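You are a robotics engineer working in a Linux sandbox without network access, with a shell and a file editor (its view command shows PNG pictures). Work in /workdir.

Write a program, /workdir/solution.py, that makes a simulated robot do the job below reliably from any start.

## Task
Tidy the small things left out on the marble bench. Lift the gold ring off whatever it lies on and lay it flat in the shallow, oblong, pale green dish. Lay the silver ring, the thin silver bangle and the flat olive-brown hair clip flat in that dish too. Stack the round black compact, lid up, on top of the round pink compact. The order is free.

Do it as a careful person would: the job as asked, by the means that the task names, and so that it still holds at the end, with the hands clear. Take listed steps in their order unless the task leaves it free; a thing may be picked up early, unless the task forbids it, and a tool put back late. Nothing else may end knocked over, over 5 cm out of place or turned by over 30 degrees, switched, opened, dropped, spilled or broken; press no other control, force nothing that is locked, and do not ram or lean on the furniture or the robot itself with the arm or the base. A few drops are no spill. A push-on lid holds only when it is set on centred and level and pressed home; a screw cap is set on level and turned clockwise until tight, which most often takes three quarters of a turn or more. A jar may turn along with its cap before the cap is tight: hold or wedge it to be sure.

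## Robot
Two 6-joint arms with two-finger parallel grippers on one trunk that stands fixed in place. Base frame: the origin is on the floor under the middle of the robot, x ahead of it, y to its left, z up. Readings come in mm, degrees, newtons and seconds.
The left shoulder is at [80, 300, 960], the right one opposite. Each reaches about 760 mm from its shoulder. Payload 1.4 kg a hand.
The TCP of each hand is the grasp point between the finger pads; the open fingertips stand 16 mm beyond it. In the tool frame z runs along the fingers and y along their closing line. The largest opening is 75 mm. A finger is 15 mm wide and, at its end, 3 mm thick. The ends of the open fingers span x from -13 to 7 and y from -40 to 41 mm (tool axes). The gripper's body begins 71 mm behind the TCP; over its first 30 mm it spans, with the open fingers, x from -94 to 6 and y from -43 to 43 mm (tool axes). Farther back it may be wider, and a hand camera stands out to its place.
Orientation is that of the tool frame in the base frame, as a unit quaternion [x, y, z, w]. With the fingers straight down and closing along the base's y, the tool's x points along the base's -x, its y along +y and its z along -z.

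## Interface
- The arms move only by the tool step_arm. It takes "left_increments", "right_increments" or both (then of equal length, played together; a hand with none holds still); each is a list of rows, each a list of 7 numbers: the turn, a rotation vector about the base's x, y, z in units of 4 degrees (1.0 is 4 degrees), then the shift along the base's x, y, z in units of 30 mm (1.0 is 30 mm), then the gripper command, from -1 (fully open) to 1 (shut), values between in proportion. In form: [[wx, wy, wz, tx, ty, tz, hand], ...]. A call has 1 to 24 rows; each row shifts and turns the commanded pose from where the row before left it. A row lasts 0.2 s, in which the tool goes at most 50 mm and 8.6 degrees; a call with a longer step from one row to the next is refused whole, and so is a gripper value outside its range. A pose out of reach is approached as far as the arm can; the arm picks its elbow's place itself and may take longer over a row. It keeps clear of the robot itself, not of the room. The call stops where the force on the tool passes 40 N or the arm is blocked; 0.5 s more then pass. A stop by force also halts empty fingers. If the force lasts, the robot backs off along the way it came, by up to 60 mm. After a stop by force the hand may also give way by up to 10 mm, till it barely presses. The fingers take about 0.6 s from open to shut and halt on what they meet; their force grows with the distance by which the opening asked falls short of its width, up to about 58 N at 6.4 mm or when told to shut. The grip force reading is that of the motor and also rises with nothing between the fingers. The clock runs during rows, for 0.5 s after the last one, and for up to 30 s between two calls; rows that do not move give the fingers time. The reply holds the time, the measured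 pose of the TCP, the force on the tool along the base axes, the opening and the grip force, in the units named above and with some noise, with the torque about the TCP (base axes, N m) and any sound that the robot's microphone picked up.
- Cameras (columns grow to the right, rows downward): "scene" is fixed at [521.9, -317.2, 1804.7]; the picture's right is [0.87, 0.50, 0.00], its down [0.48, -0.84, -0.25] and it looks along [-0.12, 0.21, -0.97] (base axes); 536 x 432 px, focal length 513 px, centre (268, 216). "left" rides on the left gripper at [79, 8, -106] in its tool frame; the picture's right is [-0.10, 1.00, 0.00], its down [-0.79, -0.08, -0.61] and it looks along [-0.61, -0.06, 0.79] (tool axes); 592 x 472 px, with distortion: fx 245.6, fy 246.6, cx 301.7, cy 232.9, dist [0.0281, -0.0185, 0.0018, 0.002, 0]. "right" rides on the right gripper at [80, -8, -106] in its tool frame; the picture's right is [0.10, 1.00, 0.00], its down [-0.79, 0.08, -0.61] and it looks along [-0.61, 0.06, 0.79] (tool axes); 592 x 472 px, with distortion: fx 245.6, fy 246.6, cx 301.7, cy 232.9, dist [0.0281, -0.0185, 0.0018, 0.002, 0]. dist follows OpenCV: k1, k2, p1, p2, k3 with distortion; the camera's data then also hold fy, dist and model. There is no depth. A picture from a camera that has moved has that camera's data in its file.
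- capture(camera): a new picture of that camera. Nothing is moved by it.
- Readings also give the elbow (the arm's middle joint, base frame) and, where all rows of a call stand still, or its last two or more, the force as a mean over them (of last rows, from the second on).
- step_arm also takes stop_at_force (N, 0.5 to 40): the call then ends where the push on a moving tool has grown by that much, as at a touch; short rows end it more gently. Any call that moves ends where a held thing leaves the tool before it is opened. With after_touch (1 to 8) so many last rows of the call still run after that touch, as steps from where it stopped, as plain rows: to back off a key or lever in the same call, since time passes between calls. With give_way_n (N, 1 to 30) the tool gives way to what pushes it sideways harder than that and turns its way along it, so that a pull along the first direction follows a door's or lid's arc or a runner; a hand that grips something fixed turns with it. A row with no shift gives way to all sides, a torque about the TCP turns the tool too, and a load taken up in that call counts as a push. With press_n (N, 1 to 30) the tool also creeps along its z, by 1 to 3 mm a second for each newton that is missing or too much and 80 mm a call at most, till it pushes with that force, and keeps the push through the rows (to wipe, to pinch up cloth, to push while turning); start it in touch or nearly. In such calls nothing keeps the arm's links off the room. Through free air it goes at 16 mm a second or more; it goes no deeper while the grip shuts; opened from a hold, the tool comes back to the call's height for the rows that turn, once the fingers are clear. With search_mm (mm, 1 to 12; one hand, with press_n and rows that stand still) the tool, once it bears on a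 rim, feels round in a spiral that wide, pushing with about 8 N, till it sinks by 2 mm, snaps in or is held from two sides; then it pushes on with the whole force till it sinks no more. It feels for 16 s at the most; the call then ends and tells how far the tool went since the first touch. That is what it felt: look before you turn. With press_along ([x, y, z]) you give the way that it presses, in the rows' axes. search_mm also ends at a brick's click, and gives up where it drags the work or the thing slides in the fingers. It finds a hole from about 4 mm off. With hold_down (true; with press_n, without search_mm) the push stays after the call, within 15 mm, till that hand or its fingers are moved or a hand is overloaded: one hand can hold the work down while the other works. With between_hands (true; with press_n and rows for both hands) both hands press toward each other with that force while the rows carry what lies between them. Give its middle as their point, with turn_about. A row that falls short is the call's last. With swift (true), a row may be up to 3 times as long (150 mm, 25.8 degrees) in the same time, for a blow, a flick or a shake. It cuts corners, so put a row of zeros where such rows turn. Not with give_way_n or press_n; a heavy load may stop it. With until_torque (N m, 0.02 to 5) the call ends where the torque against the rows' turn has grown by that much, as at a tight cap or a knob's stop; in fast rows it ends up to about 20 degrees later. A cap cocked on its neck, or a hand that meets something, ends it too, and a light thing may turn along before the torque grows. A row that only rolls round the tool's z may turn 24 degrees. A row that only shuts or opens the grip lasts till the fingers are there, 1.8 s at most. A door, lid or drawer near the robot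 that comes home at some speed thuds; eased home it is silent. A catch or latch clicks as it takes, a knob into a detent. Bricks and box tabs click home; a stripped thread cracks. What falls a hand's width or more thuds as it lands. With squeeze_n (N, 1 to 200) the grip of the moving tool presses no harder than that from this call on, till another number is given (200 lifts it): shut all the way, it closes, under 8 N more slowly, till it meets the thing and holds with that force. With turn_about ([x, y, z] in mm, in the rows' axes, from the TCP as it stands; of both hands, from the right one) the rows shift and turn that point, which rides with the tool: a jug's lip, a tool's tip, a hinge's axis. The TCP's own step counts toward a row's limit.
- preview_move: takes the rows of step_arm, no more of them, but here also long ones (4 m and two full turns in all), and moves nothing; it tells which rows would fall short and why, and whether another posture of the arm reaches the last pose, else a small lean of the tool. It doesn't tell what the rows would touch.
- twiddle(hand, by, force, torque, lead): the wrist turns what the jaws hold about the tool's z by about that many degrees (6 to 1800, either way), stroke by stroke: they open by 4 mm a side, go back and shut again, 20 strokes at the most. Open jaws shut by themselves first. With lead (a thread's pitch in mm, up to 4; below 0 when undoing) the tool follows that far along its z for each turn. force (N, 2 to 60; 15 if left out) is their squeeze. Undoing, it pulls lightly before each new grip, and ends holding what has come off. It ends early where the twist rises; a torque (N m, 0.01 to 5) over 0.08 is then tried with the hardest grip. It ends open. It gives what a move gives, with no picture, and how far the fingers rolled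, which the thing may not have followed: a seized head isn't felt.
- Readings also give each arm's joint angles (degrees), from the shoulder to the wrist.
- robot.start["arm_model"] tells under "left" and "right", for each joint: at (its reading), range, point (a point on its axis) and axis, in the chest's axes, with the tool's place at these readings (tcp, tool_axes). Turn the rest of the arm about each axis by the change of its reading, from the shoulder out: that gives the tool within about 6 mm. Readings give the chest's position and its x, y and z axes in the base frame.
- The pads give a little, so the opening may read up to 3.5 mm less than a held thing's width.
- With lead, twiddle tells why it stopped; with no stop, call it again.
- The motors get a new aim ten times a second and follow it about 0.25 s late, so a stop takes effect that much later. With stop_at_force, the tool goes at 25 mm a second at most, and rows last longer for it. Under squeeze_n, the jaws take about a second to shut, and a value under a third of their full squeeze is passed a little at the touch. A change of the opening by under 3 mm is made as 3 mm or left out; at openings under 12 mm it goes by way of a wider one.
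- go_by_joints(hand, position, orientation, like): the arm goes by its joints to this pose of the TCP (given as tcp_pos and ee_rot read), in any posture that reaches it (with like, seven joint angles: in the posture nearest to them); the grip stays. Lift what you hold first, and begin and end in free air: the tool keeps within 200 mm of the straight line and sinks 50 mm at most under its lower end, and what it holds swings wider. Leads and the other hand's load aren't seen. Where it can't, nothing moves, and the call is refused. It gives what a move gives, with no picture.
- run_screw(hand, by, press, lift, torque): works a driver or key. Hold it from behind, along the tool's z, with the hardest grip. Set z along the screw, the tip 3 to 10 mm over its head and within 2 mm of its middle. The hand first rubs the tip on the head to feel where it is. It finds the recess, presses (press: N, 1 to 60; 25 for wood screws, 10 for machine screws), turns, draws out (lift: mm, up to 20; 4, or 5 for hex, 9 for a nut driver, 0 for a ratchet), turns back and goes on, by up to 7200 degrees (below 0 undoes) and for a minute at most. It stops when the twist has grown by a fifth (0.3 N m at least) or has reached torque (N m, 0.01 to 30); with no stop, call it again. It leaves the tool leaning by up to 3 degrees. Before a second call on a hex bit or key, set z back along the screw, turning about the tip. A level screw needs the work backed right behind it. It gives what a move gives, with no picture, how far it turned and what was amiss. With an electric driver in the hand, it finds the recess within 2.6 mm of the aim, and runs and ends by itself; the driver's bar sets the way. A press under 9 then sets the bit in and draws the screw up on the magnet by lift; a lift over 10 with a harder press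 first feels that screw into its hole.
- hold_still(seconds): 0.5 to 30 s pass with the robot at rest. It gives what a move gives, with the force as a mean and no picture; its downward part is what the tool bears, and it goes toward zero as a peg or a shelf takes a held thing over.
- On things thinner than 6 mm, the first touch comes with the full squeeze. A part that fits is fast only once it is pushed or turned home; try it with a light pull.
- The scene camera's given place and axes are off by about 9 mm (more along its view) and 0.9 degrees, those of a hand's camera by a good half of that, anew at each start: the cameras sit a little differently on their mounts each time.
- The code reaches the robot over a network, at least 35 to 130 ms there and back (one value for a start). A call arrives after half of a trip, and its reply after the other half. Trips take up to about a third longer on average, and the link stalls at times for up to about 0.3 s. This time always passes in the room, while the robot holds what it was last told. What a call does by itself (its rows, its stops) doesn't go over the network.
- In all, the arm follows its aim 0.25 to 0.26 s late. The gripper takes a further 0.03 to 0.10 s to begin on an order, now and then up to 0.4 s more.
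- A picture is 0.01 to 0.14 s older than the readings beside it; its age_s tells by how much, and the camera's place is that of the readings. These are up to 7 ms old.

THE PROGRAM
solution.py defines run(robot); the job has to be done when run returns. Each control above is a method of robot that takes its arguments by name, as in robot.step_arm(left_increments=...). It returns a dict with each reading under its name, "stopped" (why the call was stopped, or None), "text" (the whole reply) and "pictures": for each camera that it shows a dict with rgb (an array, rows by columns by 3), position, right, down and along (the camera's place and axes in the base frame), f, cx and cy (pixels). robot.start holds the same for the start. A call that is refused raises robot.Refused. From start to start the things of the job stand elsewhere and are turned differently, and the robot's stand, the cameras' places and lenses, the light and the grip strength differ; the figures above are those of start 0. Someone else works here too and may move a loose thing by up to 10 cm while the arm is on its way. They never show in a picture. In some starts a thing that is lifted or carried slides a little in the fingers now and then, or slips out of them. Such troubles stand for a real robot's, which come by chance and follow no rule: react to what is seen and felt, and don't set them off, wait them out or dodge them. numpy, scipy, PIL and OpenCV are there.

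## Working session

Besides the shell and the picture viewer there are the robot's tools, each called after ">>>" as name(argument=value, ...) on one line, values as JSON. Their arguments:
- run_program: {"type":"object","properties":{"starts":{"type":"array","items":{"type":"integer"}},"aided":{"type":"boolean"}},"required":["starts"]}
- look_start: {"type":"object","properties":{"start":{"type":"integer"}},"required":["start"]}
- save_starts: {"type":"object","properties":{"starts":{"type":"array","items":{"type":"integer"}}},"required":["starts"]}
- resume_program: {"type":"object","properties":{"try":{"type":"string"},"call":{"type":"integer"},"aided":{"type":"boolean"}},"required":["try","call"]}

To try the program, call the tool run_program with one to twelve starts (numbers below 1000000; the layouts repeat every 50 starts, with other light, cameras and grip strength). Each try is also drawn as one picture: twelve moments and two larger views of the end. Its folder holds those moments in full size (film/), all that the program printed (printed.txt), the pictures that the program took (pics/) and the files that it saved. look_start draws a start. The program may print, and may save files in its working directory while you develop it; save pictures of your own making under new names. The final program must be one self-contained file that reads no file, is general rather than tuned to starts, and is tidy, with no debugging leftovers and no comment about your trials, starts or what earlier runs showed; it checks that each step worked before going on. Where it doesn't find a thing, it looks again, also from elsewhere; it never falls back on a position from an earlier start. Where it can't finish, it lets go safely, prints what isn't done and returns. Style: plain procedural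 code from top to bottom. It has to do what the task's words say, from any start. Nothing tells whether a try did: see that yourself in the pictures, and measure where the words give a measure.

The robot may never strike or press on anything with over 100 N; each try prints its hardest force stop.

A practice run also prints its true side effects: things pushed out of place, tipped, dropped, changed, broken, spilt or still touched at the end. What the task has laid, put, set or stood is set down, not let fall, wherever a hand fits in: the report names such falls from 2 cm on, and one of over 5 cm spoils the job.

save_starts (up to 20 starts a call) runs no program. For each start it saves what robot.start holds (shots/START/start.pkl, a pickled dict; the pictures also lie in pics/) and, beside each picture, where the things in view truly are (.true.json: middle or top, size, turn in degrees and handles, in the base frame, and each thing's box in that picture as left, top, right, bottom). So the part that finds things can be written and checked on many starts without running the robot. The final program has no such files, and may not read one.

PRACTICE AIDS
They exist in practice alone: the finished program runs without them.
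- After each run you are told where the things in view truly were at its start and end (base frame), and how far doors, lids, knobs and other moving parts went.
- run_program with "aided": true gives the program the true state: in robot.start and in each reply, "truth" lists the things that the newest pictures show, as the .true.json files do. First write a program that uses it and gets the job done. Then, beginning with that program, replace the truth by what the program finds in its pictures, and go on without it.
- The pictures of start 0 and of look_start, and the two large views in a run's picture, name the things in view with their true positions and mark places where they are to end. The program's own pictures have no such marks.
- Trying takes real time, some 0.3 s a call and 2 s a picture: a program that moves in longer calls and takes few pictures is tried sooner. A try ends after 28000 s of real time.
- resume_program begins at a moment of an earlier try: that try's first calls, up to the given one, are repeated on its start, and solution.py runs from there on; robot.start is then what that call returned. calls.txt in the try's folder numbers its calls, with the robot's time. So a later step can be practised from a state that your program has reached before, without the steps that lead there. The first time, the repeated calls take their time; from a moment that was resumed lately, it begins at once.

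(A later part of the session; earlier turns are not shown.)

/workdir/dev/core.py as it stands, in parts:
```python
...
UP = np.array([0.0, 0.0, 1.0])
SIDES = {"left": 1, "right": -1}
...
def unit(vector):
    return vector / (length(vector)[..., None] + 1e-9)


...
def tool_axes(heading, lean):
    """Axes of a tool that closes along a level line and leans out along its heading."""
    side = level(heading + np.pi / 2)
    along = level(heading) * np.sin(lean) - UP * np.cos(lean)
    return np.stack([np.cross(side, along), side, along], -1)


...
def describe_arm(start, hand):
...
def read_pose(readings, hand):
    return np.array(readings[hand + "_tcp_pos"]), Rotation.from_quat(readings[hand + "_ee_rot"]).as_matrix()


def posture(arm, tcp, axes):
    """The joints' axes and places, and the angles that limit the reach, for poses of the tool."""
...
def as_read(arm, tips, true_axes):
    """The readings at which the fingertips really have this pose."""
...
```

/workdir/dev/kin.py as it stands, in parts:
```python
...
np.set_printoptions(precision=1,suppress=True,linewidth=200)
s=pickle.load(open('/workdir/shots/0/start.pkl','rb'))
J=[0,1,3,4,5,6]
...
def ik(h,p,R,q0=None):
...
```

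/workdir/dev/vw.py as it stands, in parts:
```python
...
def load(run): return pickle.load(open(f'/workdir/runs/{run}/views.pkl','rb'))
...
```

>>> resume_program(try="009_start19", call=112, aided=true)

```text
start 19: the program ran to its end; ended at 193 s after 55 calls; force stops 0; side effects: hair clip is still touched; picture: runs/010_start19/film.png
truly, at the start (base frame, mm): gold ring middle [550.0, 130.0, 871.0], turned -90.0 degrees; jewellery dish top [665.0, 70.0, 854.0], turned -90.0 degrees; silver ring middle [495.0, -27.0, 853.0], turned -131.0 degrees; bangle middle [536.0, -186.0, 854.0], turned 32.0 degrees; hair clip middle [650.0, 330.0, 854.0], turned 142.0 degrees; powder compact middle [541.0, 233.0, 855.0], turned 41.0 degrees; powder compact middle [550.0, 130.0, 855.0], turned -90.0 degrees; compact lid middle [541.0, 233.0, 865.0], turned to -0.0 degrees (shut 0.0, open 115.0); compact lid middle [550.0, 130.0, 865.0], turned to -0.0 degrees (shut 0.0, open 115.0); dental drawer middle [667.0, -515.0, 697.0], slid to 0.0 (shut 0.0, open 336.0); hair clip jaw middle [648.0, 332.0, 857.0], turned to -0.0 degrees (shut 0.0, open 28.0); jewellery dish middle [665.0, 70.0, 858.0], turned -90.0 degrees; sponge middle [820.0, -160.0, 866.0]
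truly, at the end (base frame, mm): jewellery dish top [665.0, 70.0, 854.0], turned -90.0 degrees; silver ring middle [495.0, -27.0, 853.0], turned -131.0 degrees; bangle middle [665.0, 92.0, 858.0], turned 64.0 degrees; hair clip middle [654.0, 87.0, 920.0], turned 164.0 degrees; hair clip jaw middle [651.0, 88.0, 922.0], turned to -0.0 degrees (shut 0.0, open 28.0); jewellery dish middle [665.0, 70.0, 858.0], turned -90.0 degrees; compact lid middle [550.0, 130.0, 865.0], turned to -0.0 degrees (shut 0.0, open 115.0); compact lid middle [541.0, 233.0, 865.0], turned to -0.0 degrees (shut 0.0, open 115.0); mixing cup middle [800.0, 270.0, 885.0], turned -90.0 degrees; vitamin caplet middle [893.0, 105.0, 857.0], turned -90.0 degrees; vitamin caplet middle [893.0, 130.0, 857.0], turned -90.0 degrees; vitamin caplet middle [893.0, 155.0, 857.0], turned -90.0 degrees; tablet dish middle [905.0, 130.0, 855.0], turned -90.0 degrees; calcium caplet middle [917.0, 105.0, 857.0], turned -90.0 degrees; calcium caplet middle [917.0, 130.0, 857.0], turned -90.0 degrees; calcium caplet middle [917.0, 155.0, 857.0], turned -90.0 degrees
truly, parts that move: compact lid turns from 0 (shut) to 115 (open) degrees: -0 at the start, -0 to -0 on the way, -0 at the end; compact lid turns from 0 (shut) to 115 (open) degrees: -0 at the start, -0 to -0 on the way, -0 at the end; dental drawer slides from 0 (shut) to 336 (open) mm: 0 at the start, 0 to 0 on the way, 0 at the end; hair clip jaw turns from 0 (shut) to 28 (open) degrees: -0 at the start, -0 to -0 on the way, -0 at the end; compact lid turns from 0 (shut) to 115 (open) degrees: -0 at the start, -0 to -0 on the way, -0 at the end; electric toothbrush button slides from 0 (shut) to 2 (open) mm: -0 at the start, -0 to -0 on the way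, -0 at the end; body care cupboard door turns from 0 (shut) to 95 (open) degrees: 0 at the start, 0 to 0 on the way, 0 at the end
921/959 182.8 [20.3, 48.1, 0.0, 55.0, 25.9, 92.4, 2.3] 921 953.3
185.1 [27.1, 59.9, 0.0, 31.7, 39.1, 101.0, 10.6] 907 957.4
907/962 908/961 911/961 915/961 918/962 921/963 922/964 922/964 922/964 922/964 922/964 922/964 922/964 922/964 922/964 922/964 922/964 922/964 922/964 922/964 922/964 922/964 922/964 923/964 188.2 [27.1, 59.9, 0.0, 31.7, 39.1, 101.0, 10.6] 923 957.1
190.1 [20.8, 47.8, 0.0, 55.4, 26.4, 92.8, 2.9] 938 952.9
935/960 932/960 930/960 929/961 926/962 923/961 920/959 920/959 920/959 920/959 920/959 920/959 920/959 920/959 920/959 920/959 920/959 920/959 920/959 920/959 920/959 920/959 920/959 920/959 193.2 [20.8, 47.8, 0.0, 55.5, 26.4, 92.8, 2.9] 920 952.3
```

```bash
cd /workdir; python3 - <<'EOF'
import sys; sys.path.insert(0,'dev')
from lib import *
import kin
D=load('009_start19'); C=D['calls']; h='left'
p,R=read_pose(C[111][2],h); out=unit((p-[60,300,0])*[1,1,0]); p=p+UP*45
q=np.array(C[111][2]['left_joint angles'])[kin.J]
rs=np.arange(-140,44,2.); el=[]
for r in rs:
    q,e=kin.ik(h,p+out*r,R,q); el.append(q[2])
el=np.array(el); print(el[[0,-1]],np.interp(-55,-el,rs))
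def rows(e0,e1,n,ramp):
    sh=np.convolve(np.ones(n)/n,np.ones(ramp)/ramp); e=e0+(e1-e0)*np.r_[0,np.cumsum(sh)]; r=np.interp(-e,-el,rs)
    return [[0,0,0,*map(float,out*d/30),1] for d in np.diff(r)]
e0=np.interp(0,rs,el); seq=[('up',[[0,0,0,0,0,.25,1]]*6),('to55',rows(e0,55,3,2))]
for n,ramp in ((5,3),(10,3),(16,3),(22,3),(8,8)): seq+=[(f'55>30 {n},{ramp}',rows(55,30,n,ramp)),('  back',rows(30,55,n,ramp))]
seq+=[('to70',rows(55,70,8,3))]
for n,ramp in ((3,1),(5,3),(10,3)): seq+=[(f'70>95 {n},{ramp}',rows(70,95,n,ramp)),('  back',rows(95,70,n,ramp))]
open('solution.py','w').write(f'''
SEQ={seq}
def run(robot):
    def off(r): 
        t=[t for t in r.get('truth',[]) if t['name']=='hair clip']; return round(t[0]['centre'][2]-r['left_tcp_pos'][2]) if t else None
    for name,rows in SEQ:
        r=robot.step_arm(left_increments=rows); a=robot.hold_still(seconds=0.5); b=robot.hold_still(seconds=1.5)
        print(name,off(r),off(a),off(b),'el',r['left_joint angles'][3],b['left_joint angles'][3],'z',r['left_tcp_pos'][2],b['left_tcp_pos'][2],r['stopped'])
''')
EOF
```

```text
[101.6  24. ] -15.447846419212237
```

>>> resume_program(try="009_start19", call=112, aided=true)

```text
start 19: the program ran to its end; ended at 293 s after 57 calls; force stops 0; side effects: hair clip is still touched; picture: runs/011_start19/film.png
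truly, at the start (base frame, mm): gold ring middle [550.0, 130.0, 871.0], turned -90.0 degrees; jewellery dish top [665.0, 70.0, 854.0], turned -90.0 degrees; silver ring middle [495.0, -27.0, 853.0], turned -131.0 degrees; bangle middle [536.0, -186.0, 854.0], turned 32.0 degrees; hair clip middle [650.0, 330.0, 854.0], turned 142.0 degrees; powder compact middle [541.0, 233.0, 855.0], turned 41.0 degrees; powder compact middle [550.0, 130.0, 855.0], turned -90.0 degrees; compact lid middle [541.0, 233.0, 865.0], turned to -0.0 degrees (shut 0.0, open 115.0); compact lid middle [550.0, 130.0, 865.0], turned to -0.0 degrees (shut 0.0, open 115.0); dental drawer middle [667.0, -515.0, 697.0], slid to 0.0 (shut 0.0, open 336.0); hair clip jaw middle [648.0, 332.0, 857.0], turned to -0.0 degrees (shut 0.0, open 28.0); jewellery dish middle [665.0, 70.0, 858.0], turned -90.0 degrees; sponge middle [820.0, -160.0, 866.0]
truly, at the end (base frame, mm): gold ring middle [550.0, 130.0, 871.0], turned -90.0 degrees; jewellery dish top [665.0, 70.0, 854.0], turned -90.0 degrees; silver ring middle [495.0, -27.0, 853.0], turned -131.0 degrees; bangle middle [665.0, 92.0, 858.0], turned 64.0 degrees; hair clip middle [629.0, 98.0, 937.0], turned 163.0 degrees; powder compact middle [550.0, 130.0, 855.0], turned -90.0 degrees; hair clip jaw middle [626.0, 99.0, 940.0], turned to -0.0 degrees (shut 0.0, open 28.0); jewellery dish middle [665.0, 70.0, 858.0], turned -90.0 degrees; compact lid middle [550.0, 130.0, 865.0], turned to -0.0 degrees (shut 0.0, open 115.0); compact lid middle [541.0, 233.0, 865.0], turned to -0.0 degrees (shut 0.0, open 115.0); mixing cup middle [800.0, 270.0, 885.0], turned -90.0 degrees; vitamin caplet middle [893.0, 105.0, 857.0], turned -90.0 degrees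; vitamin caplet middle [893.0, 130.0, 857.0], turned -90.0 degrees; vitamin caplet middle [893.0, 155.0, 857.0], turned -90.0 degrees; tablet dish middle [905.0, 130.0, 855.0], turned -90.0 degrees; calcium caplet middle [917.0, 105.0, 857.0], turned -90.0 degrees
truly, parts that move: compact lid turns from 0 (shut) to 115 (open) degrees: -0 at the start, -0 to -0 on the way, -0 at the end; compact lid turns from 0 (shut) to 115 (open) degrees: -0 at the start, -0 to -0 on the way, -0 at the end; dental drawer slides from 0 (shut) to 336 (open) mm: 0 at the start, 0 to 0 on the way, 0 at the end; hair clip jaw turns from 0 (shut) to 28 (open) degrees: -0 at the start, -0 to -0 on the way, -0 at the end
up -31 -31 -31 el 45.0 45.0 z 966.2 966.4 None
to55 -32 -32 -32 el 53.8 53.9 z 953.1 953.0 None
55>30 5,3 -75 -35 -35 el 30.1 30.1 z 969.0 966.7 None
  back 10 -32 -32 el 52.8 53.8 z 959.8 955.3 None
55>30 10,3 -54 -35 -35 el 30.5 29.9 z 963.6 967.8 None
  back -25 -32 -32 el 53.0 53.6 z 958.2 954.4 None
55>30 16,3 -35 -34 -35 el 31.3 30.8 z 967.7 968.7 None
  back -32 -32 -32 el 53.9 53.9 z 951.4 951.4 None
55>30 22,3 -34 -34 -34 el 30.4 30.4 z 968.4 968.5 None
  back -33 -33 -33 el 53.7 53.7 z 951.7 951.8 None
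55>30 8,8 -34 -34 -34 el 31.8 31.7 z 965.9 966.1 None
  back -32 -32 -32 el 54.0 54.0 z 951.0 951.1 None
to70 -32 -32 -32 el 69.7 69.8 z 952.9 952.5 None
70>95 3,1 -31 -31 -31 el 94.6 94.7 z 956.1 955.9 None
  back -30 -31 -31 el 70.5 70.3 z 967.0 967.7 None
70>95 5,3 -31 -30 -30 el 94.6 94.6 z 955.6 955.3 None
  back -31 -31 -30 el 70.2 70.2 z 966.9 967.2 None
70>95 10,3 -31 -31 -31 el 94.7 94.7 z 954.6 954.9 None
  back -30 -31 -31 el 69.9 69.8 z 967.3 967.7 None
```

```bash
cd /workdir
python3 - <<'EOF'
import sys; sys.path.insert(0,'dev')
from lib import *
import kin
D=load('009_start19'); C=D['calls']; h='left'
p,R=read_pose(C[111][2],h); out=unit((p-[60,300,0])*[1,1,0]); p=p+UP*45
q=np.array(C[111][2]['left_joint angles'])[kin.J]
rs=np.arange(-140,44,2.); el=[]
for r in rs:
    q,e=kin.ik(h,p+out*r,R,q); el.append(q[2])
el=np.array(el)
def rows(e0,e1,rate):
    n=max(1,round(abs(e1-e0)/rate)); e=np.linspace(e0,e1,n+1); r=np.interp(-e,-el,rs)
    return [[0,0,0,*map(float,out*d/30),1] for d in np.diff(r)]
e0=np.interp(0,rs,el); seq=[('up',[[0,0,0,0,0,.25,1]]*6)]; cur=e0
for hi,lo,rates in ((42,26,(.7,1,1.5,2,3)),(54,38,(1.5,2,3,5)),(66,50,(3,5,8)),(78,62,(8,))):
    seq.append(('',rows(cur,hi,1.5))); cur=hi
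    for rate in rates: seq+=[(f'{hi}>{lo} @{rate}',rows(hi,lo,rate)),('b',rows(lo,hi,rate))]
open('solution.py','w').write(f'''
SEQ={seq}
def run(robot):
    def off(r): 
        t=[t for t in r.get('truth',[]) if t['name']=='hair clip']; return round(t[0]['centre'][2]-r['left_tcp_pos'][2]) if t else None
    for name,rows in SEQ:
        r=robot.step_arm(left_increments=rows); b=robot.hold_still(seconds=2)
        print(name,off(r)-off(b),'F',round(r['left_force'][0]),'dz',round(r['left_tcp_pos'][2]-b['left_tcp_pos'][2]),r['stopped'] or '',end=' | ' if name!='b' else chr(10))
''')
EOF
```

```text
(no output)
```

>>> resume_program(try="009_start19", call=112, aided=true)

```text
start 19: the program ran to its end; ended at 324 s after 62 calls; force stops 1, the hardest at 40 N; side effects: hair clip is still touched; picture: runs/012_start19/film.png
truly, at the start (base frame, mm): gold ring middle [550.0, 130.0, 871.0], turned -90.0 degrees; jewellery dish top [665.0, 70.0, 854.0], turned -90.0 degrees; silver ring middle [495.0, -27.0, 853.0], turned -131.0 degrees; bangle middle [536.0, -186.0, 854.0], turned 32.0 degrees; hair clip middle [650.0, 330.0, 854.0], turned 142.0 degrees; powder compact middle [541.0, 233.0, 855.0], turned 41.0 degrees; powder compact middle [550.0, 130.0, 855.0], turned -90.0 degrees; compact lid middle [541.0, 233.0, 865.0], turned to -0.0 degrees (shut 0.0, open 115.0); compact lid middle [550.0, 130.0, 865.0], turned to -0.0 degrees (shut 0.0, open 115.0); dental drawer middle [667.0, -515.0, 697.0], slid to 0.0 (shut 0.0, open 336.0); hair clip jaw middle [648.0, 332.0, 857.0], turned to -0.0 degrees (shut 0.0, open 28.0); jewellery dish middle [665.0, 70.0, 858.0], turned -90.0 degrees; sponge middle [820.0, -160.0,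 866.0]
truly, at the end (base frame, mm): gold ring middle [550.0, 130.0, 871.0], turned -90.0 degrees; jewellery dish top [665.0, 70.0, 854.0], turned -90.0 degrees; silver ring middle [495.0, -27.0, 853.0], turned -131.0 degrees; bangle middle [665.0, 92.0, 858.0], turned 64.0 degrees; hair clip middle [602.0, 109.0, 914.0], turned 163.0 degrees; powder compact middle [550.0, 130.0, 855.0], turned -90.0 degrees; hair clip jaw middle [599.0, 110.0, 917.0], turned to -0.0 degrees (shut 0.0, open 28.0); compact lid middle [550.0, 130.0, 865.0], turned to -0.0 degrees (shut 0.0, open 115.0); jewellery dish middle [665.0, 70.0, 858.0], turned -90.0 degrees; compact lid middle [541.0, 233.0, 865.0], turned to -0.0 degrees (shut 0.0, open 115.0); mixing cup middle [800.0, 270.0, 885.0], turned -90.0 degrees; vitamin caplet middle [893.0, 105.0, 857.0], turned -90.0 degrees; vitamin caplet middle [893.0, 130.0, 857.0], turned -90.0 degrees; vitamin caplet middle [893.0, 155.0, 857.0], turned -90.0 degrees; tablet dish middle [905.0, 130.0, 855.0], turned -90.0 degrees; calcium caplet middle [917.0, 105.0, 857.0], turned -90.0 degrees
truly, parts that move: compact lid turns from 0 (shut) to 115 (open) degrees: -0 at the start, -0 to -0 on the way, -0 at the end; compact lid turns from 0 (shut) to 115 (open) degrees: -0 at the start, -0 to -0 on the way, -0 at the end; dental drawer slides from 0 (shut) to 336 (open) mm: 0 at the start, 0 to 0 on the way, 0 at the end; hair clip jaw turns from 0 (shut) to 28 (open) degrees: -0 at the start, -0 to -0 on the way, -0 at the end
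up 0 F -10 dz 0  |  0 F -16 dz 0  | 42>26 @0.7 14 F 14 dz 6 stopped in row 23 (left hand): the force on the tool passed its limit at 40 N (the readings are from after the stop); the commanded pose is now the measured one | b -1 F 11 dz 0 
42>26 @1 0 F -14 dz -4  | b 0 F 10 dz 0 
42>26 @1.5 0 F -14 dz -1  | b 0 F 10 dz 0 
42>26 @2 -9 F -15 dz -4  | b 7 F 11 dz 3 
42>26 @3 -36 F -16 dz 1  | b 39 F 14 dz 3 
 0 F 9 dz 0  | 54>38 @1.5 0 F -9 dz 0  | b 0 F 9 dz 0 
54>38 @2 1 F -11 dz 0  | b 0 F 9 dz 0 
54>38 @3 1 F -14 dz -1  | b 0 F 4 dz 0 
54>38 @5 -5 F -13 dz -1  | b 3 F 14 dz 3 
 0 F 8 dz 0  | 66>50 @3 0 F -10 dz 0  | b 0 F 8 dz 0 
66>50 @5 0 F -13 dz 0  | b 0 F 10 dz 0 
66>50 @8 -1 F -14 dz 0  | b -1 F 11 dz 1 
 -1 F 10 dz 0  | 78>62 @8 0 F -11 dz 0  | b 0 F 9 dz 0
```

```bash
cd /workdir
cat > dev/q.py <<'EOF'
from lib import *
s=pickle.load(open('shots/0/start.pkl','rb')); arm=describe_arm(s,'left'); print(arm.upper,arm.fore,arm.neck,arm.wrist,arm.tips,np.degrees(arm.flex_limit))
r=np.arange(400,720.)
for L in (22,28,33,37,40,43,46,49,52,55):
    o=[]
    for z in (6,36):
        ax=np.repeat(tool_axes(0.,np.radians(L))[None],len(r),0); tips=np.c_[60+r,300+0*r,850+z+0*r]
        tcp,a=as_read(arm,tips,ax); p=posture(arm,tcp,a); o+=[int(r[p.spare>k][-1]) for k in (13,20,28)]
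    print(L,o,'camera over tips %.0f'%-(ax[0]@arm.tips)[2])
for run in ('007_start0','009_start1','009_start2','009_start3','009_start4','009_start5','009_start19'):
    D=load(run)
    for h in SIDES:
        E=np.array([(c[2][h+'_joint angles'][3],np.hypot(*c[2][h+'_force'][:2]),bool(c[2]['stopped'] and 'force' in c[2]['stopped'])) for c in D['calls'] if h+'_increments' in c[1]])
        print(run,h,'min elbow',E[:,0].min(),[(k,int(E[(E[:,0]>k)&(E[:,0]<k+10),1].max(initial=0))) for k in (15,25,35,45)],'stops at',E[E[:,2]>0,0].max(initial=0),'cam',np.round(D['arms'][h]['tips']))
EOF
python3 dev/q.py; awk '/c57 PLAN/,/c100 PLAN/' runs/009_start4/trace.txt | tail -28 | cut -c1-125
```

```text
264.0099619332574 252.1801538583082 73.92489240648476 [-4.39397783e+01 -3.29625904e-02 -1.66363792e+02] [-75.4056891   -8.55878604 122.39517067] 101.74813380226553
22 [550, 542, 534, 539, 532, 523] camera over tips 85
28 [578, 571, 563, 568, 561, 552] camera over tips 73
33 [602, 595, 586, 592, 585, 576] camera over tips 62
37 [621, 613, 605, 612, 604, 596] camera over tips 52
40 [634, 627, 619, 626, 618, 610] camera over tips 45
43 [648, 641, 632, 640, 632, 624] camera over tips 38
46 [661, 654, 646, 653, 646, 638] camera over tips 31
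49 [674, 666, 658, 667, 659, 651] camera over tips 23
52 [686, 679, 671, 679, 672, 664] camera over tips 16
55 [698, 690, 682, 692, 684, 676] camera over tips 8
007_start0 left min elbow 27.3 [(15, 0), (25, 16), (35, 16), (45, 17)] stops at 0.0 cam [-74.  -5. 122.]
007_start0 right min elbow 22.6 [(15, 3), (25, 11), (35, 11), (45, 13)] stops at 0.0 cam [-63.   8. 114.]
009_start1 left min elbow 16.9 [(15, 6), (25, 13), (35, 6), (45, 11)] stops at 0.0 cam [-64. -11. 111.]
009_start1 right min elbow 22.6 [(15, 5), (25, 11), (35, 13), (45, 9)] stops at 0.0 cam [-74.  11. 126.]
009_start2 left min elbow 82.4 [(15, 0), (25, 0), (35, 0), (45, 0)] stops at 0.0 cam [-72.  -5. 114.]
009_start2 right min elbow 24.4 [(15, 1), (25, 8), (35, 14), (45, 9)] stops at 0.0 cam [-73.  11. 119.]
009_start3 left min elbow 20.5 [(15, 12), (25, 12), (35, 15), (45, 12)] stops at 0.0 cam [-75.  -7. 117.]
009_start3 right min elbow 22.9 [(15, 4), (25, 12), (35, 12), (45, 12)] stops at 0.0 cam [-68.   8. 113.]
009_start4 left min elbow 13.9 [(15, 11), (25, 16), (35, 15), (45, 15)] stops at 0.0 cam [-69. -16. 115.]
009_start4 right min elbow 22.7 [(15, 11), (25, 16), (35, 16), (45, 13)] stops at 0.0 cam [-73.   9. 104.]
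009_start5 left min elbow 28.3 [(15, 0), (25, 9), (35, 14), (45, 0)] stops at 0.0 cam [-73.  -9. 125.]
009_start5 right min elbow 24.0 [(15, 5), (25, 12), (35, 12), (45, 8)] stops at 0.0 cam [-78.   8. 120.]
009_start19 left min elbow 19.2 [(15, 19), (25, 25), (35, 17), (45, 14)] stops at 31.7 cam [-69.  -7. 122.]
009_start19 right min elbow 21.0 [(15, 3), (25, 0), (35, 15), (45, 8)] stops at 0.0 cam [-69.  10. 125.]
117.3 c69     steer z 10.0 miss fwd -1.2 side 0.3 up -8.6 F [-1.7, -0.1, 1.2]
119.7 c70     steer z 3.0 miss fwd -3.0 side -1.5 up -5.7 F [-1.3, -0.7, 2.8]
125.2 c75   touch 0.54 miss fwd -7.2 side -1.4 [-2.3, -0.1, 0.3]
126.8 c76   opening 0.00 -> 12.40 17.90
128.9 c77 PICK clip held 12.40 z 33.15
128.9 c77       T[518, 109, 885] y149 tilt1
130.9 c78     steer z 37.3 miss fwd -2.7 side -1.1 up -11.8 F [-6.5, 4.2, -0.2]
132.9 c79     steer z 37.3 miss fwd -0.5 side -2.9 up -1.8 F [-6.0, 4.4, -0.3]
134.9 c80     steer z 37.3 miss fwd -0.7 side 0.8 up -0.2 F [-12.2, 6.8, -2.1]
134.9 c80   carry True w 12.40 T[677, 16, 866] y168 tilt4
135.9 c82 look 11 l fit 0.93 n 5 tips [698.4 1.7 888.8] roll -0.3 scale -0.004 cpu 0.11
135.9 c82   find dish v11 [696.0 -44.0 850.0 90d] (0.75,1.00) d [0.6 1.2]
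137.9 c83     steer z 29.3 miss fwd 1.6 side 0.1 up 11.8 F [3.2, -1.6, -0.1]
139.9 c84     steer z 29.3 miss fwd -0.6 side 0.5 up -11.0 F [-5.9, 3.4, -0.1]
141.9 c85     steer z 29.3 miss fwd 0.9 side -0.1 up 11.8 F [4.4, -1.7, -0.3]
143.9 c86     steer z 29.3 miss fwd -0.3 side 0.4 up -11.8 F [-4.2, 3.1, -0.2]
145.8 c87     steer z 29.3 miss fwd 2.6 side -0.1 up 15.7 F [0.4, -0.2, -0.2]
148.2 c88     steer z 29.3 miss fwd -0.2 side -1.0 up -15.7 F [-6.0, 3.6, -0.4]
151.2 c89     steer z 22.3 miss fwd 3.5 side -0.5 up 13.2 F [8.3, -4.2, 0.1]
152.8 c90     steer z 15.3 miss fwd -2.0 side 1.1 up -10.9 F [-10.2, 6.1, -0.4]
155.3 c91     steer z 8.3 miss fwd -3.2 side 1.0 up -1.7 F [7.8, -5.4, 1.1]
159.7 c95   touch 4.24 miss fwd -1.3 side -0.3 [-10.9, 5.0, -0.6]
161.4 c96   opening 21.40 -> 21.30 0.10
165.8 c98 PUT clip True
165.8 c98       T[684, 10, 865] y169 tilt12
166.9 c100 look 12 l fit 0.93 n 6 tips [686.8 7.7 919.9] roll -0.1 scale -0.007 cpu 0.12
166.9 c100   find clip v12 [710.3 -4.3 854.0 -12d] (0.71,1.00) d [15.8 -7.1]
166.9 c100 PLAN clip NONE
```

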